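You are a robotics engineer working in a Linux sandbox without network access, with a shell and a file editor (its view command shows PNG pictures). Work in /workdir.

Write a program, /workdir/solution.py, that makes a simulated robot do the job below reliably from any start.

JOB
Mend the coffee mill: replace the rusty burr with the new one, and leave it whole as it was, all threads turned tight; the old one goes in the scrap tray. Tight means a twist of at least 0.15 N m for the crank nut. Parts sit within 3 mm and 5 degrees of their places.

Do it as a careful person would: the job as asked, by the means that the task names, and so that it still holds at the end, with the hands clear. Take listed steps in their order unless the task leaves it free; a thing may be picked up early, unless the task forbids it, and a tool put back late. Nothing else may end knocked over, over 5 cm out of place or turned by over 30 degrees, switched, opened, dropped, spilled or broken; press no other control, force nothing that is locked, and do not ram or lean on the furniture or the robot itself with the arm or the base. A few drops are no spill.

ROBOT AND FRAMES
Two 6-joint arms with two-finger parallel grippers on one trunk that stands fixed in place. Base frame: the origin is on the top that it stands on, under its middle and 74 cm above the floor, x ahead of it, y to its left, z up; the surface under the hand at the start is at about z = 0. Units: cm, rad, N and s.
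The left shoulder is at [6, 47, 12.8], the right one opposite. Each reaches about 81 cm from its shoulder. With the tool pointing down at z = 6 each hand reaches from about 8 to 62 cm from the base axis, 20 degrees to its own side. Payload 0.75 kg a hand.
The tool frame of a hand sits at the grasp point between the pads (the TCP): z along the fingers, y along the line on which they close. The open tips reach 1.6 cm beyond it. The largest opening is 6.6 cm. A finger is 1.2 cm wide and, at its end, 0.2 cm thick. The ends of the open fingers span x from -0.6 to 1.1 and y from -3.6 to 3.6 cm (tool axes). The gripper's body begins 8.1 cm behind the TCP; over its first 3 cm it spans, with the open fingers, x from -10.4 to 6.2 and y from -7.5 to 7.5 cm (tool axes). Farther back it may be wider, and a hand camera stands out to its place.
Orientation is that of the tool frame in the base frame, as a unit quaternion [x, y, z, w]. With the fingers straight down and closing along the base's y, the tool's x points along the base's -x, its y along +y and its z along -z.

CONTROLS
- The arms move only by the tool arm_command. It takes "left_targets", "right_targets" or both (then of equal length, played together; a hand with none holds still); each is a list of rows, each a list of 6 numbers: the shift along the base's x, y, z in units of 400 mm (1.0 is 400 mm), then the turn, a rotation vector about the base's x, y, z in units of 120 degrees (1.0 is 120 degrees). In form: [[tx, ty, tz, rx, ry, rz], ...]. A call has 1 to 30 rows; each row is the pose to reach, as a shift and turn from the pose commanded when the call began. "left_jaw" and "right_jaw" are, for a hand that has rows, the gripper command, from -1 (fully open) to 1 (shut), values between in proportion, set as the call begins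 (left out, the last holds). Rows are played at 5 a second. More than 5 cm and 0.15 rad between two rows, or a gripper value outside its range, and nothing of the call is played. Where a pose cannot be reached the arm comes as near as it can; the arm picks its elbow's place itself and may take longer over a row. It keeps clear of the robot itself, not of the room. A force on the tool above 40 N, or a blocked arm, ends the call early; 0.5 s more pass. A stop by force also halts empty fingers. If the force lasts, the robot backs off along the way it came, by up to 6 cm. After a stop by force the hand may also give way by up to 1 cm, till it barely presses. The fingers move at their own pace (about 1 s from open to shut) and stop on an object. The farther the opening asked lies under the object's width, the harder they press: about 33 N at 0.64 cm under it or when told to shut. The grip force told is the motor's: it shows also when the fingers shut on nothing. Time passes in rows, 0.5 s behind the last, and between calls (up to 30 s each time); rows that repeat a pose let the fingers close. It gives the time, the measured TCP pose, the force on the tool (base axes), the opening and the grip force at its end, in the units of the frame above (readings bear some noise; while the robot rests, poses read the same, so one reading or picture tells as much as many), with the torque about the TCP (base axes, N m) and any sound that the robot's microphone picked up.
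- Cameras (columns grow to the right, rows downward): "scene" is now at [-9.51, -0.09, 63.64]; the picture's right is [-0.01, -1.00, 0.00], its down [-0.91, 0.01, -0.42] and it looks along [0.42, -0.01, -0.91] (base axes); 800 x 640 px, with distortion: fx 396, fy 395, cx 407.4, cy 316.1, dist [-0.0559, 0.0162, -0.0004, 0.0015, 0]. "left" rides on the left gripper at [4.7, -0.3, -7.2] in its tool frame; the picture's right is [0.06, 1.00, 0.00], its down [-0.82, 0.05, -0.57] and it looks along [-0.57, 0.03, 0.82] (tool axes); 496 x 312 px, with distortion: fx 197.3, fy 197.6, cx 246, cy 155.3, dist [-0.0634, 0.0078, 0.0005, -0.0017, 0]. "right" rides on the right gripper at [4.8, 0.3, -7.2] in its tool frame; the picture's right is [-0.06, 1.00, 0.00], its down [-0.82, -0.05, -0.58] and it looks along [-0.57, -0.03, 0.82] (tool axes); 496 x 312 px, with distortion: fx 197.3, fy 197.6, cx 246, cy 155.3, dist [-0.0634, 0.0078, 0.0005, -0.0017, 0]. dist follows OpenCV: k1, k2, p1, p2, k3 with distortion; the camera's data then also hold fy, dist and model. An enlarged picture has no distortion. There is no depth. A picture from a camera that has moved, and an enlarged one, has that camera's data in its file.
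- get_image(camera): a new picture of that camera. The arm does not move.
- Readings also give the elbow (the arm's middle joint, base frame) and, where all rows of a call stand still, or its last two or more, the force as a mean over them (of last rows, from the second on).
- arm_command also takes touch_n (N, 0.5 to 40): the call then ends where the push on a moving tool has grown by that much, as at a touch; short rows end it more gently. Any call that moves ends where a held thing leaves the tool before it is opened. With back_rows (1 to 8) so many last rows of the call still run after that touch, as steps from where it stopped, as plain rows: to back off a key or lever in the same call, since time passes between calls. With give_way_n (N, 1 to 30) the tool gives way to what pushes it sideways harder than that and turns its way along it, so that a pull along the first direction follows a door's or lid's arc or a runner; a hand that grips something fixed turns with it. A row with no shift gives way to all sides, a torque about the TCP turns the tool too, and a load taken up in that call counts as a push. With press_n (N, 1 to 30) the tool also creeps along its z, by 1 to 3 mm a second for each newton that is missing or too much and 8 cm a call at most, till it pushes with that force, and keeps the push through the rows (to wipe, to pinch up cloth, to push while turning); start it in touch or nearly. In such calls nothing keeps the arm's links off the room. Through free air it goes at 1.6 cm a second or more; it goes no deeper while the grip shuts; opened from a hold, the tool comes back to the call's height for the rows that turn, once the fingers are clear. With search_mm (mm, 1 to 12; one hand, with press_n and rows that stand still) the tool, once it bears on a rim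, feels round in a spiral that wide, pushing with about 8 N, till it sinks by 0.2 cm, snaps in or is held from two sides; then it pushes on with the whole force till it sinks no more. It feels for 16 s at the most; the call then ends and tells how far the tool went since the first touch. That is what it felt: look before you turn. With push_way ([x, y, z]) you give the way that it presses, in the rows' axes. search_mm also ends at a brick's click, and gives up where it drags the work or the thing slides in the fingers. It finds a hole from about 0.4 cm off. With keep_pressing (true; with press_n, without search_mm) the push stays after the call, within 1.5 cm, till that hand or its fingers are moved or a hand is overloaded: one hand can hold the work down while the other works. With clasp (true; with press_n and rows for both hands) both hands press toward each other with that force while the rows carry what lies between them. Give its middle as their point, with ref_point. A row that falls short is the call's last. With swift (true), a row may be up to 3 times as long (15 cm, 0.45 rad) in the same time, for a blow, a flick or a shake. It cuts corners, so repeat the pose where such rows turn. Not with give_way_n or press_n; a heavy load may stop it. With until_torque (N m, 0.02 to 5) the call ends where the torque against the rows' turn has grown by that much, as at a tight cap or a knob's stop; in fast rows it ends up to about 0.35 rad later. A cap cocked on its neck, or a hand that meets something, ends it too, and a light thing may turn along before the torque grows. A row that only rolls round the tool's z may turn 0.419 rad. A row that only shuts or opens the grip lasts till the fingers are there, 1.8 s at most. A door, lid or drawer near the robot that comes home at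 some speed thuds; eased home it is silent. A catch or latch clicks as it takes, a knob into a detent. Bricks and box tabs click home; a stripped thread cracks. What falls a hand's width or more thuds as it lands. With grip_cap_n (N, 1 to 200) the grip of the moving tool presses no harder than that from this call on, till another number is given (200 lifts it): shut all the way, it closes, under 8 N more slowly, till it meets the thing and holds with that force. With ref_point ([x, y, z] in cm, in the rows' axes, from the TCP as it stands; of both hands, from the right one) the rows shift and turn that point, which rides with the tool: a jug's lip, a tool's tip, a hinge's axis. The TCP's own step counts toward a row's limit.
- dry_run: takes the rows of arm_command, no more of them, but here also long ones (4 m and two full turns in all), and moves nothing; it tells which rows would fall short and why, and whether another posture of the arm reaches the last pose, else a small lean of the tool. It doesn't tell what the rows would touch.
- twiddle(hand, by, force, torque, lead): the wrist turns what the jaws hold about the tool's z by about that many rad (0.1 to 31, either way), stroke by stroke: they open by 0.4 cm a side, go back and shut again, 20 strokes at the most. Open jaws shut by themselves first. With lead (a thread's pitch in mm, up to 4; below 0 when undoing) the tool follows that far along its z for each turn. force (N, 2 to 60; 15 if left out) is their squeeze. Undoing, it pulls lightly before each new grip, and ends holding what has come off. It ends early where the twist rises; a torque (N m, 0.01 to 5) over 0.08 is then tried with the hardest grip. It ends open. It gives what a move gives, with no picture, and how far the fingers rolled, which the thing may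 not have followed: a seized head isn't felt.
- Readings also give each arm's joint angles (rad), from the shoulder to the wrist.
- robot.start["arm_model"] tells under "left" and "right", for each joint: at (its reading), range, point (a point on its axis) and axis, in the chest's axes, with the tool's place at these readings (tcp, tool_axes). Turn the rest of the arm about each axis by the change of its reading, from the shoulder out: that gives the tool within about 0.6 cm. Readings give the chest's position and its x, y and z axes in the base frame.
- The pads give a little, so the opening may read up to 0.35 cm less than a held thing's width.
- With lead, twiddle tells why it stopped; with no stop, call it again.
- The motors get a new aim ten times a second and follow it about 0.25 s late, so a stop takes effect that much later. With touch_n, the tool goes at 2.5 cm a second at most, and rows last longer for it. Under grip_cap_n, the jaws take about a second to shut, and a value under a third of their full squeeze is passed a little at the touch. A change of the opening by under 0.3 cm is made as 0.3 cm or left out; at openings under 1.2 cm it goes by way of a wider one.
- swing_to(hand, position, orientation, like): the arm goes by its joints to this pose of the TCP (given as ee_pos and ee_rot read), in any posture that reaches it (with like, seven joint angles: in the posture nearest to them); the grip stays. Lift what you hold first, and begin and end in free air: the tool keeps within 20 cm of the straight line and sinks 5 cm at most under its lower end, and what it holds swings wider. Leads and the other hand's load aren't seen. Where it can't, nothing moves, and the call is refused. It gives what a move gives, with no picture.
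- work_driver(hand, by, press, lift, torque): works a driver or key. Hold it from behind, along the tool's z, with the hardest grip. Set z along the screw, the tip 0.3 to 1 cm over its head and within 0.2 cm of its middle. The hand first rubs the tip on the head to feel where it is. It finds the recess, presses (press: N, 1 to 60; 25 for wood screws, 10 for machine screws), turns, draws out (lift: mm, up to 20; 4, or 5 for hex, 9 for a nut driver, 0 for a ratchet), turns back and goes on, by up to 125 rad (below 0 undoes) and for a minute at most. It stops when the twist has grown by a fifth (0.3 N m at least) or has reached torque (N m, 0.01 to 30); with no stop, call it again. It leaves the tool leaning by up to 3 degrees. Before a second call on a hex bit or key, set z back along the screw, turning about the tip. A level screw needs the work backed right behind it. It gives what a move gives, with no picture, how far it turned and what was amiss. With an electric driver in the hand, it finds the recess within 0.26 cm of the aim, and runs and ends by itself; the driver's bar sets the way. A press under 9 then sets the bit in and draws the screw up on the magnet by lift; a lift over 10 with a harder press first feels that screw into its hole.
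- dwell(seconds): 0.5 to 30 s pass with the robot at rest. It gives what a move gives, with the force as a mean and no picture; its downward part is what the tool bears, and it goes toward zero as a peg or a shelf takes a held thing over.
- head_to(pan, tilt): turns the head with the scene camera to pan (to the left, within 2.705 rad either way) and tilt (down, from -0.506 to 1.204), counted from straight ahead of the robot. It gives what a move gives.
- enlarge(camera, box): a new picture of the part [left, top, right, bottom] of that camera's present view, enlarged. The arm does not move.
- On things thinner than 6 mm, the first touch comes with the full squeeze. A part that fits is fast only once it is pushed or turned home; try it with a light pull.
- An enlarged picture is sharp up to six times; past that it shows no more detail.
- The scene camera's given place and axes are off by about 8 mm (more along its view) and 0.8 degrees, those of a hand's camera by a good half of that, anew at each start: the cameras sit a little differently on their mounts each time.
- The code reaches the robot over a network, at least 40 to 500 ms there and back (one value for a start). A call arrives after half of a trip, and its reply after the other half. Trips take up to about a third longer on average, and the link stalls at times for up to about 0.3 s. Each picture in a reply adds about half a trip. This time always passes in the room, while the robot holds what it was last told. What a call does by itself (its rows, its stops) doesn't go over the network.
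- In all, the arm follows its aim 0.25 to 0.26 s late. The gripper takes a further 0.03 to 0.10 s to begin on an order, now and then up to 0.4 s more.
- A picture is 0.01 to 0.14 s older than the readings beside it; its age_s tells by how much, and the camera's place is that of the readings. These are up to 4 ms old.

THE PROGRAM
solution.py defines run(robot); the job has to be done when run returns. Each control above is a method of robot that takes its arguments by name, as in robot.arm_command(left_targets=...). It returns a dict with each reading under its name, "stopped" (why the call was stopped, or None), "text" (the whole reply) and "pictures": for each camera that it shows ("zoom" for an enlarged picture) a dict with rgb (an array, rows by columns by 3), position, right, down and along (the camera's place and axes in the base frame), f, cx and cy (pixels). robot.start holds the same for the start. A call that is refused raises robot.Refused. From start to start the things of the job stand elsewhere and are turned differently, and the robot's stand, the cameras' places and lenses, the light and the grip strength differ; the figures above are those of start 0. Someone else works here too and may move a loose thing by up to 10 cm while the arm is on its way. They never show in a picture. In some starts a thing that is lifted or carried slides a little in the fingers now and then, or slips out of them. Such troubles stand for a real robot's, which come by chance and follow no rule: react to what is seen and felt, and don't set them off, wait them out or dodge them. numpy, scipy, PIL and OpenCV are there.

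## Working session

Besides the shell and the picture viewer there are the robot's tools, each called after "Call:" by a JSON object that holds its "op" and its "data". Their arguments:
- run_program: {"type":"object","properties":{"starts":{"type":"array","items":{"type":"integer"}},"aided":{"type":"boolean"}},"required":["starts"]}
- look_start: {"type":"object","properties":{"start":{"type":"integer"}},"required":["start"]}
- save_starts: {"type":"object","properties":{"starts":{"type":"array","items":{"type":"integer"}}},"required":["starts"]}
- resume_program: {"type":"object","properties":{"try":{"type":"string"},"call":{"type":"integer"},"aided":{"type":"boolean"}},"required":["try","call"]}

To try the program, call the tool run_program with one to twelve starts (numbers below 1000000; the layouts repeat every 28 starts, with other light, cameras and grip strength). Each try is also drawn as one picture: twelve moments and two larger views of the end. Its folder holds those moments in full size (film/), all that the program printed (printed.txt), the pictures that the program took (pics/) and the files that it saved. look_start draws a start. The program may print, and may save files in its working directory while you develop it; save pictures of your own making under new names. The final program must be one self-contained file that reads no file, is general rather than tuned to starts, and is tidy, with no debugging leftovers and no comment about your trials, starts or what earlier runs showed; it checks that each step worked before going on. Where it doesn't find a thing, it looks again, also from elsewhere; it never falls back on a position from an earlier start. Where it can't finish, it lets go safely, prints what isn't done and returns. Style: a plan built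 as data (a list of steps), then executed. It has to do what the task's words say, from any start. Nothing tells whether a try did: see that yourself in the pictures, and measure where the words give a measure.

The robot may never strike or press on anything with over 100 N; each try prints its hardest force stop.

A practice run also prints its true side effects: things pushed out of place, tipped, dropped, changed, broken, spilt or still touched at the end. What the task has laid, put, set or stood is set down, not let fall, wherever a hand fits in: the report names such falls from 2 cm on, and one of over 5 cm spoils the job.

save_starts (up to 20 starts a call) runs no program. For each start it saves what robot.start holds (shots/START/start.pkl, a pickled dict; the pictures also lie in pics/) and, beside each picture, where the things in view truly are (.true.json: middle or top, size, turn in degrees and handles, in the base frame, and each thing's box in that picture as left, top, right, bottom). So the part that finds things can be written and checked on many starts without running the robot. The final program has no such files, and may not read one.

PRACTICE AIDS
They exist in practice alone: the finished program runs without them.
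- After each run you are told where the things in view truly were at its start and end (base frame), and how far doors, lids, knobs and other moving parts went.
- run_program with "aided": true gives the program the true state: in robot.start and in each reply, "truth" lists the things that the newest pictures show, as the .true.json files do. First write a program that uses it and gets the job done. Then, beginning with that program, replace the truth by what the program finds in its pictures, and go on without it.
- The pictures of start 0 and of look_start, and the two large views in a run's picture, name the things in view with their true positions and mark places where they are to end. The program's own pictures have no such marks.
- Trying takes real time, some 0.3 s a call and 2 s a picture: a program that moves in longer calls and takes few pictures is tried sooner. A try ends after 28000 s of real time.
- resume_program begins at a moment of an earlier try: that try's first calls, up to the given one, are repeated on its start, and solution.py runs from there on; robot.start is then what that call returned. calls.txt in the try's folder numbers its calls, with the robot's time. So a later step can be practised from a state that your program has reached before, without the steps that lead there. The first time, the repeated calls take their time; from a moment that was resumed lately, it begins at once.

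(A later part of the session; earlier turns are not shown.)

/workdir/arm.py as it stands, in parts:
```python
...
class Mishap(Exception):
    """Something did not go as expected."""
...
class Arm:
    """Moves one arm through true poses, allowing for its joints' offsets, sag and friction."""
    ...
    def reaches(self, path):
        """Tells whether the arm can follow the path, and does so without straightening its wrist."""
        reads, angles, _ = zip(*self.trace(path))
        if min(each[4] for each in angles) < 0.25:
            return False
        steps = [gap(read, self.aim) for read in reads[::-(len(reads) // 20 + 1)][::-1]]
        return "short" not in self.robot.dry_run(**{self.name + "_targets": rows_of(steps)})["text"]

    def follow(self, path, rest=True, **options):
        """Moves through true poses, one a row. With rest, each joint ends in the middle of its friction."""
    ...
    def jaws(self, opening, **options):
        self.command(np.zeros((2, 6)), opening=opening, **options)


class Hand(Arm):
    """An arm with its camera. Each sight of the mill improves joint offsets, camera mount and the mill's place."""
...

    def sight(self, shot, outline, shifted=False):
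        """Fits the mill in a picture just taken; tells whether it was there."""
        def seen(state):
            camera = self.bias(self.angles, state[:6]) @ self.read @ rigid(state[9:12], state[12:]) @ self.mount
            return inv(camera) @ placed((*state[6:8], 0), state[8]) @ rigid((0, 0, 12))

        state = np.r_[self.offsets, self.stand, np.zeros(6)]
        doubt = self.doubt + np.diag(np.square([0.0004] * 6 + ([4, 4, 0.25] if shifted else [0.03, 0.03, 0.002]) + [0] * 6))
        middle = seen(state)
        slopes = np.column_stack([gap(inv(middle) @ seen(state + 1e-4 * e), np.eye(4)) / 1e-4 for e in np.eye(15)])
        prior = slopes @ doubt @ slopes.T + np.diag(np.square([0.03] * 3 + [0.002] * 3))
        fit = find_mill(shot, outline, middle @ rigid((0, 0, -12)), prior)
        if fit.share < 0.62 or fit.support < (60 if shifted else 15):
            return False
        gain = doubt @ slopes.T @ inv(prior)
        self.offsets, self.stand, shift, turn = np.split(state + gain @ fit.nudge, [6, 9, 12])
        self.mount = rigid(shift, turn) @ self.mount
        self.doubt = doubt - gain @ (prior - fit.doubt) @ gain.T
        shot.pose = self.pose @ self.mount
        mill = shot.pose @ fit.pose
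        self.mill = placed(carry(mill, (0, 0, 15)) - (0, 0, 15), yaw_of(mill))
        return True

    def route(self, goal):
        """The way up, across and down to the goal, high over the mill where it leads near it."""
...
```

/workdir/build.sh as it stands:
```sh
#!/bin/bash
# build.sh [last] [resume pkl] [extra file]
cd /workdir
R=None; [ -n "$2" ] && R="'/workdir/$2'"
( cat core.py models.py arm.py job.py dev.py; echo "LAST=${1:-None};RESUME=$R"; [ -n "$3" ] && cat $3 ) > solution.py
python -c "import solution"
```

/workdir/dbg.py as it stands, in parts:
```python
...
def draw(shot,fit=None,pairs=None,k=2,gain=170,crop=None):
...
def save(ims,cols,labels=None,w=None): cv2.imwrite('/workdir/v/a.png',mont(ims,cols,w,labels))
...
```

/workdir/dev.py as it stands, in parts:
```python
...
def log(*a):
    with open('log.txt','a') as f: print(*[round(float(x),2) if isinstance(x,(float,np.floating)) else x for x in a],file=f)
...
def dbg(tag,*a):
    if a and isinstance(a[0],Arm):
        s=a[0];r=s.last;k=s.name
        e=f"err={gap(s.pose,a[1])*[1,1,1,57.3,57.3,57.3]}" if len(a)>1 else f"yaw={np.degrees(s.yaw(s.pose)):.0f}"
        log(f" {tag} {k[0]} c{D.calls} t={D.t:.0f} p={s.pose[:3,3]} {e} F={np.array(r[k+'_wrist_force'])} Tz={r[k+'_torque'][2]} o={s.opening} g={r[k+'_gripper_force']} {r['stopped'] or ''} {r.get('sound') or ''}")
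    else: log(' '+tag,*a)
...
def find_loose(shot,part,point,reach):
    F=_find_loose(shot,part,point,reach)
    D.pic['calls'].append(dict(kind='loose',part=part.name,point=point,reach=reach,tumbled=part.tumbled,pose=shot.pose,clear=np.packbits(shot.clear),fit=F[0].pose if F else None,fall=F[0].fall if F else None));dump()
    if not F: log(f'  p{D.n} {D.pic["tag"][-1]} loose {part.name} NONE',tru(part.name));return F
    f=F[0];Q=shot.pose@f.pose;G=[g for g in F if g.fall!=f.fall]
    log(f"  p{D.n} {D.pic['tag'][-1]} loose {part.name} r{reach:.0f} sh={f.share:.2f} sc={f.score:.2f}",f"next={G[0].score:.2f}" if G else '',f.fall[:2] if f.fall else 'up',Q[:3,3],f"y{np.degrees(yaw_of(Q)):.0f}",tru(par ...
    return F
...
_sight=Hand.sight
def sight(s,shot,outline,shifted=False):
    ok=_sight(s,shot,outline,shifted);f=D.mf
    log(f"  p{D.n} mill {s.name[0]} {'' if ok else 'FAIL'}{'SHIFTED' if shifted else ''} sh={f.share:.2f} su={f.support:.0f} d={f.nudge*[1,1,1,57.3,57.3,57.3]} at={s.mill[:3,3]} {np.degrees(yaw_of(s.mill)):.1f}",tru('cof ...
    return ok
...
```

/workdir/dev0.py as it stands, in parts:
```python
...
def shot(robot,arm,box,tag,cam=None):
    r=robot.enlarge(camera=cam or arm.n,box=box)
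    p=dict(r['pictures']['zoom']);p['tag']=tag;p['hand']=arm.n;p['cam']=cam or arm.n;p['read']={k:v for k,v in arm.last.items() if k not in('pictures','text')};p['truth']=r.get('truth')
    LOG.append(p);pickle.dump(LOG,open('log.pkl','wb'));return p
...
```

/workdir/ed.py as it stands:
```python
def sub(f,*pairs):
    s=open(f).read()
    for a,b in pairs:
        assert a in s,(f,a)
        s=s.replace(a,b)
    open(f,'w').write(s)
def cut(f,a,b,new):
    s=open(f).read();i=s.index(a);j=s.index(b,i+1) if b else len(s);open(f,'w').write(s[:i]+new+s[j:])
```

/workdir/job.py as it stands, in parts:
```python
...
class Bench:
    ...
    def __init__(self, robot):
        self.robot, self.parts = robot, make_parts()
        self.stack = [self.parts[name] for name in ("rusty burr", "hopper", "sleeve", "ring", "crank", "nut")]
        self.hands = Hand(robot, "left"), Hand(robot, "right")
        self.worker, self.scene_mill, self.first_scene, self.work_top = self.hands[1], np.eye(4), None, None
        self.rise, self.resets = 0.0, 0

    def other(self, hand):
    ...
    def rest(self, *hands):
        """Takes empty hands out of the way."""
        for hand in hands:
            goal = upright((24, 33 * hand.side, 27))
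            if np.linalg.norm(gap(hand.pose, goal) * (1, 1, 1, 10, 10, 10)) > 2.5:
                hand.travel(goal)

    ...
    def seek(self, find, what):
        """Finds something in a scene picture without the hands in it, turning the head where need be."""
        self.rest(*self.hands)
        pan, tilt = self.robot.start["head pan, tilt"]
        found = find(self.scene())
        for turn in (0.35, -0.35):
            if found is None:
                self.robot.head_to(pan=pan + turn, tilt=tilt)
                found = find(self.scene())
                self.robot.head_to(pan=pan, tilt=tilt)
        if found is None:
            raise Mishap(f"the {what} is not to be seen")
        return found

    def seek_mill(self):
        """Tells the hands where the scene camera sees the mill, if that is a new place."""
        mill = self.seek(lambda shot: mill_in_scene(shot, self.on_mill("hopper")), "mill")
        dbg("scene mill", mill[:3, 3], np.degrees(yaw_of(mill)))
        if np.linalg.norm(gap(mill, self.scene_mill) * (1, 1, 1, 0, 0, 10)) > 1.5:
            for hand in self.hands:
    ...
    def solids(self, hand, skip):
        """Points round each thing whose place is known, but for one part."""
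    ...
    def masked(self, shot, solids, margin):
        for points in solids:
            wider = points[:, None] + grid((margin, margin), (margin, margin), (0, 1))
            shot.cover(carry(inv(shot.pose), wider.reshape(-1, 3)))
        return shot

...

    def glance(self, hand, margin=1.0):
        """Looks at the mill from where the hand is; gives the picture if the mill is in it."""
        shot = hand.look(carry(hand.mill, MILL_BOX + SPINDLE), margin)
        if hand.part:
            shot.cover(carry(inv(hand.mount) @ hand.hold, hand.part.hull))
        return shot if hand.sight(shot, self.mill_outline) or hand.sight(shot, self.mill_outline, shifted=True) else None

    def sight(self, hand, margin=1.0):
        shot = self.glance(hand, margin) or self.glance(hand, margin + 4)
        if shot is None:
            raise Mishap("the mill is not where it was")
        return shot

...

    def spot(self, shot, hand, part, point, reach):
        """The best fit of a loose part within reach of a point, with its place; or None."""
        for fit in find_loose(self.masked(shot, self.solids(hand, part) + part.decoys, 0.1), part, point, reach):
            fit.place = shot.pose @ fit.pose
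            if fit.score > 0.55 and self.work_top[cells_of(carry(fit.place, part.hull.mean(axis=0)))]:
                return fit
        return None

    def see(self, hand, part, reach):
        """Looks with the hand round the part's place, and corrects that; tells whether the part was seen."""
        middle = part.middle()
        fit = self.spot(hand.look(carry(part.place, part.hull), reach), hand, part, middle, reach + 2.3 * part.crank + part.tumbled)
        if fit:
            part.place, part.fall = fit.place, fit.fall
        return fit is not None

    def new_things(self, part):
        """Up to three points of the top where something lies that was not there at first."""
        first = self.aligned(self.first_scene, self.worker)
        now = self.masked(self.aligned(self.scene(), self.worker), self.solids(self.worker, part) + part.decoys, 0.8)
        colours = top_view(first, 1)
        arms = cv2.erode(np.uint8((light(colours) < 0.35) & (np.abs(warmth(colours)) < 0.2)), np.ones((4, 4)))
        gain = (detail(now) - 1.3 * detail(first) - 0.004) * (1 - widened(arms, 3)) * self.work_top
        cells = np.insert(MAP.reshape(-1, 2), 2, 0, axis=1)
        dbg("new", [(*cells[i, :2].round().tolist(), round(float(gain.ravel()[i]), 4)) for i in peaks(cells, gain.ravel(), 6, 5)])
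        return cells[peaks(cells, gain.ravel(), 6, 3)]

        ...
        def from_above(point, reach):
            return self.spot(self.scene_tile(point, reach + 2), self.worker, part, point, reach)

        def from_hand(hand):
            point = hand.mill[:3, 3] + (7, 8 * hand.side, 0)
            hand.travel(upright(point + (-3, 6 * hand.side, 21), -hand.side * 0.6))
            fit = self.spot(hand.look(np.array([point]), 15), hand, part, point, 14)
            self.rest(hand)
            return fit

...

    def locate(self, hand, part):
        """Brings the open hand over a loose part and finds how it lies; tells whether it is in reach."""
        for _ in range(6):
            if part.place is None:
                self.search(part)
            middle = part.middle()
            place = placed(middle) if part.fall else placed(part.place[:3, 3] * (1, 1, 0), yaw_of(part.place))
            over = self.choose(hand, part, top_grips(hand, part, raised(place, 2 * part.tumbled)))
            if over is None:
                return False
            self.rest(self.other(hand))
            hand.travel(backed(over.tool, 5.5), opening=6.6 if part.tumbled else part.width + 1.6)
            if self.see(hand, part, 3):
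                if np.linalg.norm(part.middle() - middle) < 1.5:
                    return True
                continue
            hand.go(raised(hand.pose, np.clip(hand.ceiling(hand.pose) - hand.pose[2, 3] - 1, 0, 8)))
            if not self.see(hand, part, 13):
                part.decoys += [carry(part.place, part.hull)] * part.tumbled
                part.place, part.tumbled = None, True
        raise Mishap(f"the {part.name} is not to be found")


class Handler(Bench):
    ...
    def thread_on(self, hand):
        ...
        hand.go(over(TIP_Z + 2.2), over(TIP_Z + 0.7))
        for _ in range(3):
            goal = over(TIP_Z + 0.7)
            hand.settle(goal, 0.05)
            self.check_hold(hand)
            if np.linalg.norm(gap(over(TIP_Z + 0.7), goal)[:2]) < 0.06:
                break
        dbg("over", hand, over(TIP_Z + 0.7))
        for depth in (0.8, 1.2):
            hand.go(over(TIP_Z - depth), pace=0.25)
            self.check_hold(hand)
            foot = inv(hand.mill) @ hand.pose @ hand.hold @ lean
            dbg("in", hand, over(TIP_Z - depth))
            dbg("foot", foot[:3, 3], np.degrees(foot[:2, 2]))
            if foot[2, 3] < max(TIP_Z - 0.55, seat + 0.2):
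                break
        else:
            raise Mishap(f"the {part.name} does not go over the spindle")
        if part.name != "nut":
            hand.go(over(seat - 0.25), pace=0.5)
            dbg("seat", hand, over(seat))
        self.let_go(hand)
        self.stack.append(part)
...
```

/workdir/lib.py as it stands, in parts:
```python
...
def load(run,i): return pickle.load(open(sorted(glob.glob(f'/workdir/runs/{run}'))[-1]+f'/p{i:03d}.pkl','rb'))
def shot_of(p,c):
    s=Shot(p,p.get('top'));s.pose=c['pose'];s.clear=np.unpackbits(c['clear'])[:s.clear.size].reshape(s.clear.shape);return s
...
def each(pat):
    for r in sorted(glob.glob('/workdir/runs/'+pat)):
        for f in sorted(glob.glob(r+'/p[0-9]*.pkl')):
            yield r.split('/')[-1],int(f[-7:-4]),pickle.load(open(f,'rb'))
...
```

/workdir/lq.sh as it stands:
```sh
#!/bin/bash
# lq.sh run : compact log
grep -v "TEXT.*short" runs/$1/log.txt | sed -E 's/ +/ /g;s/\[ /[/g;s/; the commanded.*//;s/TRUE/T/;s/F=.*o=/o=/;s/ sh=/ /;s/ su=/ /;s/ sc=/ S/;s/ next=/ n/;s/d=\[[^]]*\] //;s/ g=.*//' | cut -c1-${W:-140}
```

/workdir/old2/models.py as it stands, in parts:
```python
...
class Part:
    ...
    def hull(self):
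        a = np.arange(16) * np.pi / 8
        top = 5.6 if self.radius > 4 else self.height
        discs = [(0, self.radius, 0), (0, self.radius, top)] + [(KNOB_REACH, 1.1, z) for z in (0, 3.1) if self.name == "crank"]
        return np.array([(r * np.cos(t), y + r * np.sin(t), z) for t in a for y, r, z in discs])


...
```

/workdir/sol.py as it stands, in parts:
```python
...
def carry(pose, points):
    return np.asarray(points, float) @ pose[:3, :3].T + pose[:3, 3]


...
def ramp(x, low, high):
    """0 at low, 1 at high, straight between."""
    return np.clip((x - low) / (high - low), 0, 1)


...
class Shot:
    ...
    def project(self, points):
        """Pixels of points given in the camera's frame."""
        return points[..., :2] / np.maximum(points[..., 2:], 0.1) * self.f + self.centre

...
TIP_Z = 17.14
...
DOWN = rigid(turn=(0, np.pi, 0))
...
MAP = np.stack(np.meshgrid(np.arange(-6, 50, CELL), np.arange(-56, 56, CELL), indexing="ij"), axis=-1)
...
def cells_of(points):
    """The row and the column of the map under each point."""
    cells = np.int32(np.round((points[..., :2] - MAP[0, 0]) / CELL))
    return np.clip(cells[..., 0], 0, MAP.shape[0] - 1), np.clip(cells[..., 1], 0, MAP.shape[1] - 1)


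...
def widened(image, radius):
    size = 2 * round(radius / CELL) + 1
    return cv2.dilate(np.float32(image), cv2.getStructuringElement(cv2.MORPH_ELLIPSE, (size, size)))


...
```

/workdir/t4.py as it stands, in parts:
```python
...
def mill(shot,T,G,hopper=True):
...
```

View /workdir/v/a.png

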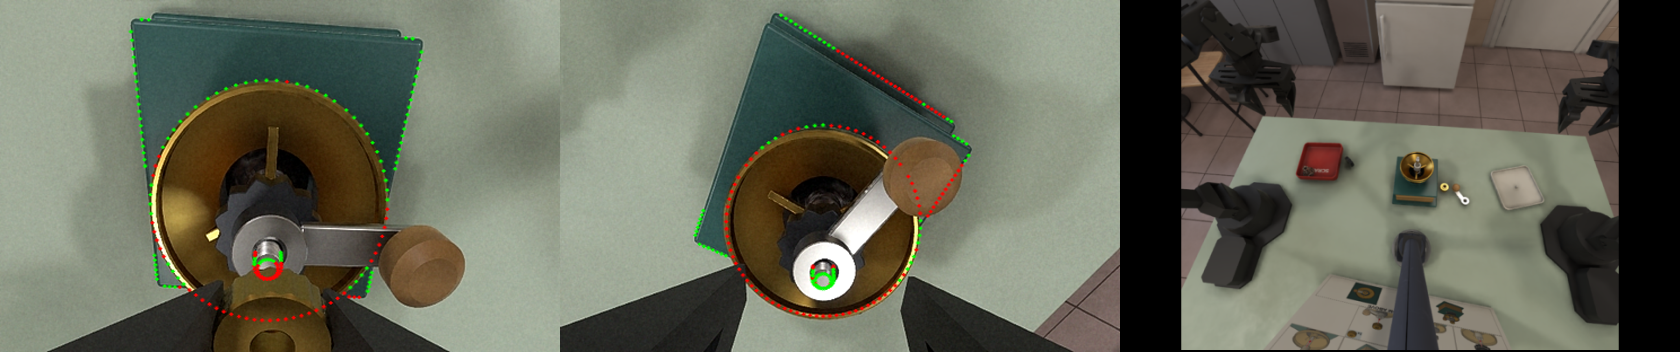

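```bash
cd /workdir && python - <<'E'
from ed import sub,cut
sub('arm.py',('''        if min(each[4] for each in angles) < 0.25:
''','''        if min(each[4] for each in angles) < min(0.3, self.angles[4] - 0.08):
'''),
('''    def sight(self, shot, outline, shifted=False):
        """Fits the mill in a picture just taken; tells whether it was there."""''','''    def sight(self, shot, outline, least, shifted):
        """Fits the mill in a picture just taken; tells whether at least this share of its outline was there."""'''),
('''        if fit.share < 0.62 or fit.support < (60 if shifted else 15):''','''        if fit.share < least or fit.support < (60 if shifted else 15):'''))
sub('dev.py',('''def sight(s,shot,outline,shifted=False):
    ok=_sight(s,shot,outline,shifted)''','''def sight(s,shot,outline,least,shifted):
    ok=_sight(s,shot,outline,least,shifted)'''))
sub('job.py',('''    def glance(self, hand, margin=1.0):''','''    def glance(self, hand, margin=1.0, least=0.62):'''),
('''        return shot if hand.sight(shot, self.mill_outline) or hand.sight(shot, self.mill_outline, shifted=True) else None
''','''        seen = hand.sight(shot, self.mill_outline, 0.62, False) or hand.sight(shot, self.mill_outline, least, True)
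        return shot if seen else None
'''),
('''self.glance(hand, margin + 4)''','''self.glance(hand, margin + 4, 0.48)'''),
('''        self.rise, self.resets = 0.0, 0
''','''        self.rise, self.resets, self.news = 0.0, 0, np.zeros(MAP.shape[:2])
'''),
('''        for depth in (0.8, 1.2):
''','''        for depth, enough in ((0.8, 0.55), (1.2, 0.45)):
'''),
('''max(TIP_Z - 0.55, seat + 0.2)''','''max(TIP_Z - enough, seat + 0.2)'''))
cut('job.py','    def spot(self','    def see(self','''    def spot(self, shot, hand, part, point, reach):
        """The best fit of a loose part within reach of a point, with its place; or None."""
        fits = []
        for fit in find_loose(self.masked(shot, self.solids(hand, part) + part.decoys, 0.1), part, point, reach):
            fit.place = shot.pose @ fit.pose
            cell = cells_of(carry(fit.place, part.hull.mean(axis=0)))
            fit.score += part.tumbled * (self.news[cell] - 0.08)
            fits += [fit] * bool(fit.score > 0.55 and self.work_top[cell])
        return max(fits, key=lambda fit: fit.score, default=None)

''')
sub('job.py',('''        """Up to three points of the top where something lies that was not there at first."""''','''        """Up to three points of the top where something lies that was not there at first; fits there count for more."""'''),
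('''        cells = np.insert(MAP.reshape(-1, 2), 2, 0, axis=1)
        dbg("new"''','''        self.news = 0.22 * ramp(widened(gain, 1.5), 0.008, 0.025)
        cells = np.insert(MAP.reshape(-1, 2), 2, 0, axis=1)
        dbg("new"'''))
cut('job.py','''        self.rest(*self.hands)
        for looks in''','    def locate(self','''        self.rest(*self.hands)
        best = None
        for looks in ((from_above(point, 4 + 1.2 * part.hull[:, 0].max()) for point in self.new_things(part)),
                      (from_above((x, y, 0), 15) for x in (34, 8) for y in (-41, -14, 14, 41)),
                      (from_hand(hand) for hand in self.hands)):
            for fit in filter(None, looks):
                best = fit if best is None or fit.score > best.score else best
                if best.score > 0.8 + 0.14 * part.tumbled:
                    break
            if best and best.score > 0.68:
                break
        if best is None:
            part.decoys = []
            raise Mishap(f"the {part.name} is not to be seen")
        part.place, part.fall = best.place, best.fall

''')
E
cat > x4.py <<'E'

DROPS={};RNG=[None]
_follow=Arm.follow
def travel(s,goal,**o):
    path=s.route(goal);part=s.part
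    if RNG[0] is None: RNG[0]=np.random.default_rng(int(abs(s.robot.start['left_ee_pos'][0])*1e4))
    rng=RNG[0]
    if part and s.lay is DOWN and len(path)>5 and part.name in WHICH and part.name not in DROPS and rng.random()<.6:
        mid=[i for i,p in enumerate(path) if np.linalg.norm(p[:2,3]-s.mill[:2,3])>NEAR and i<len(path)-2]
        if mid:
            k=int(rng.choice(mid));DROPS[part.name]=1
            if k: s.follow(path[:k],rest=False)
            s.follow(path[k:k+2],rest=False,opening=min(s.width+1.2,6.6));s.jaws(0)
            log('DROPPED',part.name,path[k][:3,3]);raise Mishap('test drop')
    s.follow(path,**o)
Hand.travel=travel
WHICH=('nut','crank','ring','sleeve','hopper','rusty burr','new burr');NEAR=8
E
./build.sh 16 "" x4.py
```

```text
(no output)
```

Call:
{"op": "run_program", "data": {"starts": [51,52,53,54,55,56], "aided": true}}

```text
start 51: the program ran to its end; ended at 492 s after 271 calls; force stops 0; side effects: none; picture: runs/034_start51/film.png
truly, at the start (base frame, cm): coffee mill middle [14.5, -5.0, 8.6], turned 90.0 degrees; new burr middle [26.3, -37.0, 1.9], turned 141.0 degrees; bean hopper middle [14.5, -5.0, 10.1], turned 90.0 degrees; setting ring middle [14.5, -5.0, 14.0], turned 90.0 degrees; mill crank middle [14.5, -2.8, 16.0], turned 90.0 degrees; crank nut middle [14.5, -5.0, 16.7], turned 90.0 degrees; rusty burr middle [14.5, -5.0, 8.8], turned 90.0 degrees; scrap tray top [15.4, 29.7, 0.4], turned 66.0 degrees; scrap tray middle [15.4, 29.7, 1.3], turned 66.0 degrees; spares tray middle [28.0, -39.1, 0.8], turned 120.0 degrees
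truly, at the end (base frame, cm): coffee mill middle [14.5, -5.0, 8.6], turned 90.0 degrees; new burr middle [26.3, -37.0, 1.9], turned 141.0 degrees; bean hopper middle [14.5, -5.0, 10.1], turned 90.0 degrees; setting ring middle [14.5, -5.0, 14.0], turned 90.0 degrees; mill crank middle [14.5, -2.7, 15.9], turned 90.0 degrees; crank nut middle [20.8, -16.8, 0.9], turned -76.0 degrees; rusty burr middle [14.5, -5.0, 8.8], turned 90.0 degrees; scrap tray top [15.4, 29.7, 0.4], turned 66.0 degrees; spares tray middle [28.0, -39.1, 0.8], turned 120.0 degrees; scrap tray middle [15.4, 29.7, 1.3], turned 66.0 degrees
mishap: test drop
mishap: the nut is not to be seen
mishap: the fingers do not get round the nut
mishap: the fingers do not get round the nut
mishap: the fingers do not get round the nut
mishap: the fingers do not get round the nut
mishap: stopped in row 5 (right hand): the held thing left the tool; the commanded pose is now the measured one

start 52: the program ran to its end; ended at 1753 s after 827 calls; force stops 2, the hardest at 41 N; side effects: burr setter was dropped, not set down; burr worn was dropped, not set down; burr hopper was dropped, not set down; picture: runs/034_start52/film.png
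truly, at the start (base frame, cm): coffee mill middle [14.5, -5.0, 8.6], turned 90.0 degrees; new burr middle [24.9, -35.8, 1.9], turned -132.0 degrees; bean hopper middle [14.5, -5.0, 10.1], turned 90.0 degrees; setting ring middle [14.5, -5.0, 14.0], turned 90.0 degrees; mill crank middle [14.5, -2.8, 16.0], turned 90.0 degrees; crank nut middle [14.5, -5.0, 16.7], turned 90.0 degrees; rusty burr middle [14.5, -5.0, 8.8], turned 90.0 degrees; scrap tray top [16.6, 23.4, 0.4], turned 104.0 degrees; spares tray middle [27.3, -34.6, 0.8], turned 91.0 degrees; scrap tray middle [16.6, 23.4, 1.3], turned 104.0 degrees
truly, at the end (base frame, cm): coffee mill middle [14.5, -5.0, 8.6], turned 90.0 degrees; new burr middle [14.5, -5.0, 8.8], turned -120.0 degrees; bean hopper middle [14.5, -5.0, 10.1], turned -144.0 degrees; setting ring middle [14.5, -5.0, 14.0], turned 88.0 degrees; mill crank middle [14.4, -2.8, 16.0], turned 91.0 degrees; crank nut middle [14.5, -5.0, 16.7], turned 23.0 degrees; rusty burr middle [16.7, 23.8, 1.9], turned -156.0 degrees; scrap tray top [16.6, 23.4, 0.4], turned 104.0 degrees; spares tray middle [27.3, -34.6, 0.8], turned 91.0 degrees; scrap tray middle [16.6, 23.4, 1.3], turned 104.0 degrees
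mishap: test drop
mishap: test drop
mishap: the fingers missed the hopper
mishap: test drop
mishap: test drop
mishap: the mill is not where it was
mishap: the mill is not where it was
mishap: test drop
mishap: stopped in row 7 (right hand): the force on the tool passed its limit at 40 N (the readings are from after the stop); the commanded pose is now the measured one
mishap: stopped in row 6 (right hand): the force on the tool passed its limit at 41 N (the readings are from after the stop); the commanded pose is now the measured one
mishap: test drop
mishap: test drop

start 53: the program ran to its end; ended at 483 s after 248 calls; force stops 0; side effects: none; picture: runs/034_start53/film.png
truly, at the start (base frame, cm): coffee mill middle [14.5, -5.0, 8.6], turned 90.0 degrees; new burr middle [18.4, -32.6, 1.9], turned -175.0 degrees; bean hopper middle [14.5, -5.0, 10.1], turned 90.0 degrees; setting ring middle [14.5, -5.0, 14.0], turned 90.0 degrees; mill crank middle [14.5, -2.8, 16.0], turned 90.0 degrees; crank nut middle [14.5, -5.0, 16.7], turned 90.0 degrees; rusty burr middle [14.5, -5.0, 8.8], turned 90.0 degrees; scrap tray top [17.9, 27.6, 0.4], turned 69.0 degrees; scrap tray middle [17.9, 27.6, 1.3], turned 69.0 degrees; spares tray middle [22.5, -32.2, 0.8], turned 88.0 degrees
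truly, at the end (base frame, cm): coffee mill middle [14.5, -5.0, 8.6], turned 90.0 degrees; new burr middle [18.4, -32.6, 1.9], turned -175.0 degrees; bean hopper middle [14.5, -5.0, 10.1], turned 90.0 degrees; spacer sleeve middle [14.5, -5.0, 12.6], turned 90.0 degrees; setting ring middle [14.5, -5.0, 14.0], turned 90.0 degrees; mill crank middle [14.5, -2.7, 15.9], turned 90.0 degrees; crank nut middle [22.8, -8.7, 0.9], turned -68.0 degrees; rusty burr middle [14.5, -5.0, 8.8], turned 90.0 degrees; scrap tray top [17.9, 27.6, 0.4], turned 69.0 degrees; spares tray middle [22.5, -32.2, 0.8], turned 88.0 degrees; scrap tray middle [17.9, 27.6, 1.3], turned 69.0 degrees
mishap: test drop
mishap: the nut is not to be seen
mishap: the nut is not to be seen
mishap: the nut is not to be seen
mishap: the nut is not to be seen
mishap: the nut is not to be seen
mishap: the nut is not to be seen

start 54: the program ran to its end; ended at 480 s after 232 calls; force stops 6, the hardest at 63 N; side effects: none; picture: runs/034_start54/film.png
truly, at the start (base frame, cm): coffee mill middle [19.5, 0.0, 8.6], turned 90.0 degrees; new burr middle [24.1, -33.4, 1.9], turned 78.0 degrees; bean hopper middle [19.5, 0.0, 10.1], turned 90.0 degrees; setting ring middle [19.5, 0.0, 14.0], turned 90.0 degrees; mill crank middle [19.5, 2.2, 16.0], turned 90.0 degrees; crank nut middle [19.5, 0.0, 16.7], turned 90.0 degrees; rusty burr middle [19.5, 0.0, 8.8], turned 90.0 degrees; scrap tray top [31.6, 33.6, 0.4], turned 63.0 degrees; scrap tray middle [31.6, 33.6, 1.3], turned 63.0 degrees; spares tray middle [22.4, -30.2, 0.8], turned 82.0 degrees
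truly, at the end (base frame, cm): coffee mill middle [19.4, 0.1, 8.6], turned 89.0 degrees; new burr middle [24.1, -33.4, 1.9], turned 78.0 degrees; bean hopper middle [19.5, 0.2, 10.1], turned 70.0 degrees; setting ring middle [19.5, 0.1, 14.0], turned 76.0 degrees; mill crank middle [23.4, -7.6, 1.2], turned -162.0 degrees; crank nut middle [19.5, -15.1, 0.9], turned 37.0 degrees; rusty burr middle [19.5, 0.2, 8.8], turned 89.0 degrees; scrap tray top [31.6, 33.6, 0.4], turned 63.0 degrees; spares tray middle [22.4, -30.2, 0.8], turned 82.0 degrees; scrap tray middle [31.6, 33.6, 1.3], turned 63.0 degrees
mishap: test drop
mishap: test drop
mishap: stopped in row 3 (right hand): the force on the tool passed its limit at 48 N (the readings are from after the stop); the commanded pose is now the measured one
mishap: stopped in row 3 (right hand): the force on the tool passed its limit at 49 N (the readings are from after the stop); the commanded pose is now the measured one
mishap: stopped in row 3 (right hand): the force on the tool passed its limit at 55 N (the readings are from after the stop); the commanded pose is now the measured one
mishap: stopped in row 3 (right hand): the force on the tool passed its limit at 48 N (the readings are from after the stop); the commanded pose is now the measured one
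mishap: stopped in row 3 (right hand): the force on the tool passed its limit at 63 N (the readings are from after the stop); the commanded pose is now the measured one
mishap: stopped in row 16 (right hand): the force on the tool passed its limit at 40 N (the readings are from after the stop); the commanded pose is now the measured one

start 55: the program ran to its end; ended at 541 s after 373 calls; force stops 0; side effects: none; picture: runs/034_start55/film.png
truly, at the start (base frame, cm): coffee mill middle [19.5, 0.0, 8.6], turned 90.0 degrees; new burr middle [35.2, -42.1, 1.5], turned -63.0 degrees; bean hopper middle [19.5, 0.0, 10.1], turned 90.0 degrees; setting ring middle [19.5, 0.0, 14.0], turned 90.0 degrees; mill crank middle [19.5, 2.2, 16.0], turned 90.0 degrees; crank nut middle [19.5, 0.0, 16.7], turned 90.0 degrees; rusty burr middle [19.5, 0.0, 8.8], turned 90.0 degrees; scrap tray top [20.4, 31.5, 0.4], turned 94.0 degrees; scrap tray middle [20.4, 31.5, 1.3], turned 94.0 degrees; spares tray middle [26.7, -30.7, 0.8], turned 94.0 degrees
truly, at the end (base frame, cm): coffee mill middle [19.5, 0.0, 8.6], turned 90.0 degrees; new burr middle [35.2, -42.1, 1.5], turned -63.0 degrees; bean hopper middle [19.5, 0.0, 10.1], turned 90.0 degrees; spacer sleeve middle [19.5, 0.0, 12.6], turned 90.0 degrees; setting ring middle [19.5, 0.0, 14.0], turned 90.0 degrees; mill crank middle [19.5, 2.3, 15.9], turned 90.0 degrees; crank nut middle [-7.2, -11.0, 1.2], turned 150.0 degrees; rusty burr middle [19.5, 0.0, 8.8], turned 90.0 degrees; scrap tray top [20.4, 31.5, 0.4], turned 94.0 degrees; scrap tray middle [20.4, 31.5, 1.3], turned 94.0 degrees; spares tray middle [26.7, -30.7, 0.8], turned 94.0 degrees
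mishap: test drop
mishap: the nut is out of reach
mishap: the nut is not to be seen
mishap: the nut is out of reach
mishap: the nut is not to be seen
mishap: the nut is out of reach
mishap: the nut is not to be seen

start 56: the program ran to its end; ended at 635 s after 293 calls; force stops 2, the hardest at 43 N; side effects: none; picture: runs/034_start56/film.png
truly, at the start (base frame, cm): coffee mill middle [14.5, -5.0, 8.6], turned 90.0 degrees; new burr middle [22.8, -38.3, 1.9], turned 80.0 degrees; bean hopper middle [14.5, -5.0, 10.1], turned 90.0 degrees; setting ring middle [14.5, -5.0, 14.0], turned 90.0 degrees; mill crank middle [14.5, -2.8, 16.0], turned 90.0 degrees; crank nut middle [14.5, -5.0, 16.7], turned 90.0 degrees; rusty burr middle [14.5, -5.0, 8.8], turned 90.0 degrees; scrap tray top [25.3, 27.7, 0.4], turned 75.0 degrees; scrap tray middle [25.3, 27.7, 1.3], turned 75.0 degrees; spares tray middle [25.5, -38.5, 0.8], turned 99.0 degrees
truly, at the end (base frame, cm): coffee mill middle [14.0, -5.3, 8.6], turned 86.0 degrees; new burr middle [22.8, -38.3, 1.9], turned 80.0 degrees; bean hopper middle [14.1, -5.2, 10.1], turned 86.0 degrees; setting ring middle [14.1, -5.2, 14.0], turned 86.0 degrees; mill crank middle [24.3, -11.1, 1.5], turned 49.0 degrees; crank nut middle [14.3, -19.8, 0.9], turned 4.0 degrees; rusty burr middle [14.1, -5.3, 8.8], turned 86.0 degrees; scrap tray top [25.3, 27.7, 0.4], turned 75.0 degrees; spares tray middle [25.5, -38.5, 0.8], turned 99.0 degrees; scrap tray middle [25.3, 27.7, 1.3], turned 75.0 degrees
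mishap: test drop
mishap: test drop
mishap: stopped in row 5 (right hand): the held thing left the tool; the commanded pose is now the measured one
mishap: stopped in row 5 (right hand): the force on the tool passed its limit at 43 N (the readings are from after the stop); the commanded pose is now the measured one
mishap: stopped in row 3 (right hand): the force on the tool passed its limit at 40 N (the readings are from after the stop); the commanded pose is now the measured one
mishap: the fingers do not get round the crank
mishap: the fingers do not get round the crank
mishap: the fingers do not get round the crank
```

```bash
cd /workdir; F='grep -v " mill [lr] 0\|^ foot\|scene mill\|^ over\|^ in \|^ seat"'; ./lq.sh 034_start51 | sed -n '/DROPPED/,$p' | eval $F | grep -v "r15" | head -32; echo ======; ./lq.sh 034_start53 | sed -n '/DROPPED/,$p' | eval $F | head -18
```

```text
DROPPED nut [28.53 -10.41 10.08]
 MISHAP test drop
 new []
 p45 l loose nut r14 0.38 S0.42 n0.41 (180, 0) [24.75 -7.41 1.71] y-0 
 p46 r loose nut r14 0.44 S0.43 n0.37 (90, 0) [25.12 -10.69 1.22] y47 
 MISHAP the nut is not to be seen
 new []
 p57 l loose nut r14 0.39 S0.39 n0.26 up [25.23 -7.31 -0.1 ] y-0 
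 p58 r loose nut r14 0.75 S1.24 n1.17 (180, 0) [24.24 -9.18 1.63] y0 
 choose right [24.77 -9.18 3.76] [0. 22.92] 3.6 3.6 3.6
 p59 r loose nut r4 0.82 S1.30 n1.08 (180, 0) [24.36 -9.29 1.37] y0 
 choose right [25.08 -9.17 0.9 ] [10.2 34.38] 0.02 0.02 0.02
 p60 r loose nut r2 0.83 S1.29 n0.97 (180, 0) [24.32 -9.27 1.38] y-0 
 anew [-0.04 0.03 0.02]
 at r c161 t=309 p=[25.61 -9.07 1.42] err=[0.57 0.07 0.5 0.83 -0.63 -0.75] o=4.13
 MISHAP the fingers do not get round the nut
 choose right [24.85 -9.27 3.76] [0. 22.92] 3.6 3.6 3.6
 p62 r loose nut r4 0.79 S1.27 n1.12 (180, 0) [24.38 -9.25 1.4 ] y0 
 choose right [25.1 -9.42 0.93] [-12.95 34.38] 0.02 0.02 0.02
 p63 r loose nut r2 0.83 S1.31 n1.01 (180, 0) [24.33 -9.27 1.42] y-0 
 anew [-0.06 -0.02 0.02]
 at r c178 t=341 p=[25.45 -9.6 1.39] err=[0.41 -0.16 0.45 0.4 -0.09 0.06] o=4.06
 MISHAP the fingers do not get round the nut
 choose right [24.86 -9.28 3.76] [0. 22.92] 3.6 3.6 3.6
 p65 r loose nut r4 0.81 S1.28 n1.17 (180, 0) [24.37 -9.27 1.4 ] y0 
 choose right [25.1 -9.24 0.94] [2.78 34.38] 0.0 0.0 0.0
 p66 r loose nut r2 0.81 S1.30 n1.00 (180, 0) [24.31 -9.29 1.38] y-0 
 anew [-0.07 -0.02 -0.02]
 at r c193 t=367 p=[25.51 -9.24 1.41] err=[0.48 0.02 0.49 0.56 -0.68 -0.35] o=4.13
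 MISHAP the fingers do not get round the nut
 choose right [24.83 -9.3 3.76] [0. 22.92] 3.6 3.6 3.6
 p68 r loose nut r4 0.78 S1.25 n1.06 (180, 0) [24.37 -9.26 1.37] y0 
======
DROPPED nut [25.29 -9.67 20.94]
 MISHAP test drop
 new []
 p30 s loose nut r15 0.40 S0.55 n0.39 (90, 0) [44.46 -51.5 1.28] y133 
 p31 s loose nut r15 0.26 S0.42 n0.41 up [27.82 -27.09 -0.03] y-0 
 p32 s loose nut r15 0.37 S0.47 n0.25 (90, 0) [43.6 7.51 1.29] y1 
 p33 s loose nut r15 0.36 S0.50 n0.28 (90, 0) [43.74 48.8 1.24] y47 
 p34 s loose nut r15 0.39 S0.54 n0.42 (90, 0) [16.08 -36.74 1.26] y88 
 p35 s loose nut r15 0.48 S0.51 n0.42 (90, 0) [-7.43 -10.33 1.28] y107 
 p36 s loose nut r15 0.42 S0.56 n0.41 (90, 0) [-0.25 2.96 1.24] y-170 
 p37 s loose nut r15 0.30 S0.39 n0.37 up [13.75 26.73 0.02] y-0 
 p38 l loose nut r14 0.26 S0.27 n0.25 (90, 0) [23.68 -7.05 1.12] y110 T [22.8, -8.7, 0.9] y-68 t0 z0.0
 p39 r loose nut r14 0.47 S0.64 n0.57 (90, 0) [16.8 -26.76 1.29] y64 
 choose right [17.52 -27.03 3.9 ] [0. 0.] 0.0 0.0 0.0
 p40 r loose nut r4 0.49 S0.59 n0.35 (90, 0) [17.5 -25.65 1.24] y17 
 p41 r loose nut r14 0.36 S0.52 n0.52 up [17.48 -37.39 -0.06] y-0 T [22.8, -8.7, 0.9] y-68 t0 z0.0
 new []
 p43 s loose nut r15 0.47 S0.66 n0.37 (90, 0) [45.72 -47.89 1.3 ] y-45 
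```

```bash
cd /workdir && F='grep -v " mill [lr] 0\|^ foot\|scene mill\|^ over\|^ in \|^ seat"'; ./lq.sh 034_start54 | sed -n '/DROPPED crank/,$p' | eval $F | grep -v "r15" | head -17; echo ======; ./lq.sh 034_start56 | sed -n '/DROPPED crank/,$p' | eval $F | head -30
```

```text
DROPPED crank [22.53 -9.7 21.09]
 MISHAP test drop
 new [(21.0, -10.0, 0.0768), (46.0, -56.0, 0.0025)]
 p43 s loose crank r5 0.64 S0.92 n0.68 (0, 90) [24.85 -8.39 1.19] y-65 T [23.4, -7.6, 1.2] y-162 t90 z-0.1
 choose right [21.64 -8.22 3.71] [-67.5 22.92] 5.6 19.58 19.58
 p44 r loose crank r6 0.80 S1.07 n0.54 (0, 90) [25.32 -8.5 0.99] y107 T [23.4, -7.6, 1.2] y-162 t90 z-0.1
 choose right [20.33 -7.96 1.9 ] [-72.51 14.61] 3.23 26.01 26.01
 p45 r loose crank NONE T [23.4, -7.6, 1.2] y-162 t90 z-0.1
 MISHAP stopped in row 3 (right hand): the force on the tool passed its limit at 48 N (the readings are from after the stop)
 choose right [22.11 -8.36 3.71] [-67.5 22.92] 5.6 17.74 17.74
 p47 r loose crank r6 0.53 S0.62 n0.50 (0, 90) [26.11 -8.25 1.44] y87 T [23.4, -7.6, 1.2] y-162 t90 z-0.1
 choose right [21.12 -7.73 2.34] [-72.12 14.61] 3.23 26.38 26.38
 p48 r loose crank NONE T [23.4, -7.6, 1.2] y-162 t90 z-0.1
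 MISHAP stopped in row 3 (right hand): the force on the tool passed its limit at 49 N (the readings are from after the stop)
 choose right [22.9 -8.12 3.71] [-67.5 22.92] 5.6 19.52 19.52
 p50 r loose crank r6 0.80 S1.07 n0.48 (0, 90) [25.33 -8.49 1. ] y127 T [23.4, -7.6, 1.2] y-162 t90 z-0.1
 choose right [20.33 -7.98 1.92] [-72.07 14.61] 3.23 25.62 25.62
======
DROPPED crank [20.32 -18.73 20.85]
 MISHAP test drop
 new [(20.0, -17.0, 0.2142), (26.0, -17.0, 0.0252)]
 p41 s loose crank r5 0.71 S1.05 n0.58 up [20.65 -17.31 -0.55] y-80 T [22.6, -16.8, 1.5] y10 t3 z-0.2
 choose right [21.16 -17.43 3.71] [-12.62 22.92] 3.6 3.6 2.0
 p42 r loose crank r6 0.68 S1.08 n1.03 up [20.94 -17.47 0.19] y-80 T [22.6, -16.8, 1.5] y10 t3 z-0.2
 choose right [21.46 -17.59 1.9 ] [-12.67 22.92] 3.6 3.6 2.0
 at r c167 t=350 p=[21.53 -17.58 1.96] err=[0.07 0. 0.07 0.06 -0.13 0.11] o=4.0
 shut r c168 t=351 p=[21.51 -17.58 1.96] yaw=-13 o=2.18
 choose right [26.97 -11.59 1.77] [0.26 23.28] 14.97 14.97 14.97
 down r c174 t=363 p=[26.92 -11.54 1.8 ] err=[-0.05 0.05 0.02 0.45 -0.05 0.17] o=2.18
 choose right [26.51 -11.57 3.85] [-0.1 0. ] 0 0.0 0.0
 p44 r loose crank r6 0.69 S1.04 n0.70 up [26.34 -11.46 -0.26] y-68 T [27.8, -10.3, 1.5] y22 t3 z-0.2
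 choose right [26.49 -11.46 1.59] [-0.91 0. ] 0 0.0 0.0
 at r c183 t=385 p=[26.48 -11.42 1.63] err=[-0.01 0.05 0.04 0.15 -0.11 0.01] o=3.96
 shut r c184 t=387 p=[26.47 -11.44 1.64] yaw=-1 o=2.18
 p45 held crank 0.62 70 [0.22 -0.01 1.76] [-1.2 -0.5 -110.7] T [27.8, -10.5, 4.2] y22 t3 z2.5
 choose right [20.92 -19.46 1.76] [-0. 1.26] 16.59 16.59 16.59
 MISHAP stopped in row 5 (right hand): the held thing left the tool
 new [(28.0, -10.0, 0.0065)]
 p49 s loose crank r5 0.69 S1.02 n0.88 up [22.64 -12.71 0.31] y-43 T [24.3, -11.1, 1.5] y49 t3 z-0.2
 choose right [23.12 -12.49 3.71] [24.48 22.92] 3.6 18.62 18.62
 p50 r loose crank r6 0.68 S1.05 n0.91 up [23.44 -13.07 0.13] y-42 T [24.3, -11.1, 1.5] y49 t3 z-0.2
 choose right [23.58 -13. 1.98] [25.9 0. ] 0 14.97 14.97
 p51 r loose crank r5 0.64 S0.99 n0.74 up [23.36 -13.02 -0.08] y-43 T [24.3, -11.1, 1.5] y49 t3 z-0.2
 MISHAP stopped in row 5 (right hand): the force on the tool passed its limit at 43 N (the readings are from after the stop)
 choose right [23.5 -12.96 3.85] [24.8 0. ] 0 14.95 14.95
 p53 r loose crank r6 0.69 S1.00 n0.68 up [23.43 -13.01 -0.32] y-43 T [24.3, -11.1, 1.5] y49 t3 z-0.2
 choose right [23.56 -12.95 1.53] [24.7 0. ] 0 15.36 15.36
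 MISHAP stopped in row 3 (right hand): the force on the tool passed its limit at 40 N (the readings are from after the stop)
```

```bash
cd /workdir && cat > t43.py <<'E'
from lib import *
ims=[]
def show(run,i,crop=None):
    p=load(run,i);c=[c for c in p['calls'] if c['kind']=='loose'][0];s=shot_of(p,c)
    im=draw(s,k=1);im[s.clear==0]=im[s.clear==0]//2
    if crop:
        uv=s.project(c['fit'][:3,3]);im=cv2.resize(cv2.getRectSubPix(im,(crop*496//312,crop),tuple(map(float,uv))),(496,312),interpolation=cv2.INTER_CUBIC)
    ims.append(im)
show('034_start51',46);show('034_start51',58);show('034_start51',59,130);show('034_start53',39);show('034_start54',44);show('034_start56',51)
save(ims,3,w=480)
E
python t43.py; grep -h " choose [lr]" runs/03[01]*/log.txt | awk '{d=$(NF-1)-$(NF-2); if(d>0.3) print d/4}' | sort -n | tr '\n' ' '; ./lq.sh 034_start52 | grep -B5 -A0 "MISHAP [ts][ht][eo][ p][mp]" | grep -v "scene mill" | head -30
```

```text
1.7325 1.845 4.205  p115 held hopper 0.64 132 [0.63 -0.11 5.55] [0.5 1.8 121.3] T [21.4, -9.0, 21.8] y-30 t1 z18.9
 p116 mill r FAIL 0.60 42 at=[13.9 -4.46 0. ] 0.3 T [14.5, -5.0, 8.6] y90 t0 z0.0
 p116 mill r FAILSHIFTED 0.61 43 at=[13.9 -4.46 0. ] 0.3 T [14.5, -5.0, 8.6] y90 t0 z0.0
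 p117 mill r FAIL 0.54 38 at=[13.9 -4.46 0. ] 0.3 T [14.5, -5.0, 8.6] y90 t0 z0.0
 p117 mill r FAILSHIFTED 0.50 35 at=[13.9 -4.46 0. ] 0.3 T [14.5, -5.0, 8.6] y90 t0 z0.0
 MISHAP the mill is not where it was
--
 p124 held hopper 0.63 121 [0.28 0.04 5.32] [-0.5 -0.1 120.1] T [21.4, -9.0, 21.9] y-30 t1 z19.0
 p125 mill r FAIL 0.62 55 at=[13.9 -4.46 0. ] 0.3 T [14.5, -5.0, 8.6] y90 t0 z0.0
 p125 mill r FAILSHIFTED 0.62 56 at=[13.9 -4.46 0. ] 0.3 T [14.5, -5.0, 8.6] y90 t0 z0.0
 p126 mill r FAIL 0.59 52 at=[13.9 -4.46 0. ] 0.3 T [14.5, -5.0, 8.6] y90 t0 z0.0
 p126 mill r FAILSHIFTED 0.56 49 at=[13.9 -4.46 0. ] 0.3 T [14.5, -5.0, 8.6] y90 t0 z0.0
 MISHAP the mill is not where it was
--
 p150 l loose sleeve r14 0.87 S1.26 n0.73 (90, 0) [24.34 1.69 0.83] y-79 T [23.3, 1.1, 0.8] y-79 t90 z-0.3
 choose right [23.59 1.6 4.05] [30. 0.] 0.26 2.16 2.16
 p151 r loose sleeve r4 0.65 S1.00 n0.61 (90, 0) [22.53 2.52 0.81] y12 T [23.3, 1.1, 0.8] y-79 t90 z-0.3
 choose right [22.82 1.2 1.58] [-77.82 10.31] 2.24 24.71 24.71
 p152 r loose sleeve r2 0.86 S1.31 (90, 0) [23.47 1.79 0.69] y-78 T [23.3, 1.1, 0.8] y-79 t90 z-0.3
 MISHAP stopped in row 7 (right hand): the force on the tool passed its limit at 40 N (the readings are from after the stop)
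 choose right [22.85 1.72 4.05] [30. 0.] 0.26 6.8 3.6
 p154 r loose sleeve r4 0.68 S0.81 n0.70 (90, 0) [22.67 1.89 0.89] y12 T [23.3, 1.1, 0.8] y-79 t90 z-0.3
 choose right [22.96 0.57 1.67] [-77.77 10.31] 2.24 23.4 23.4
 p155 r loose sleeve r2 0.87 S1.29 n0.57 (90, 0) [21.73 1.41 0.71] y102 T [23.3, 1.1, 0.8] y-79 t90 z-0.3
 MISHAP stopped in row 6 (right hand): the force on the tool passed its limit at 41 N (the readings are from after the stop)
```

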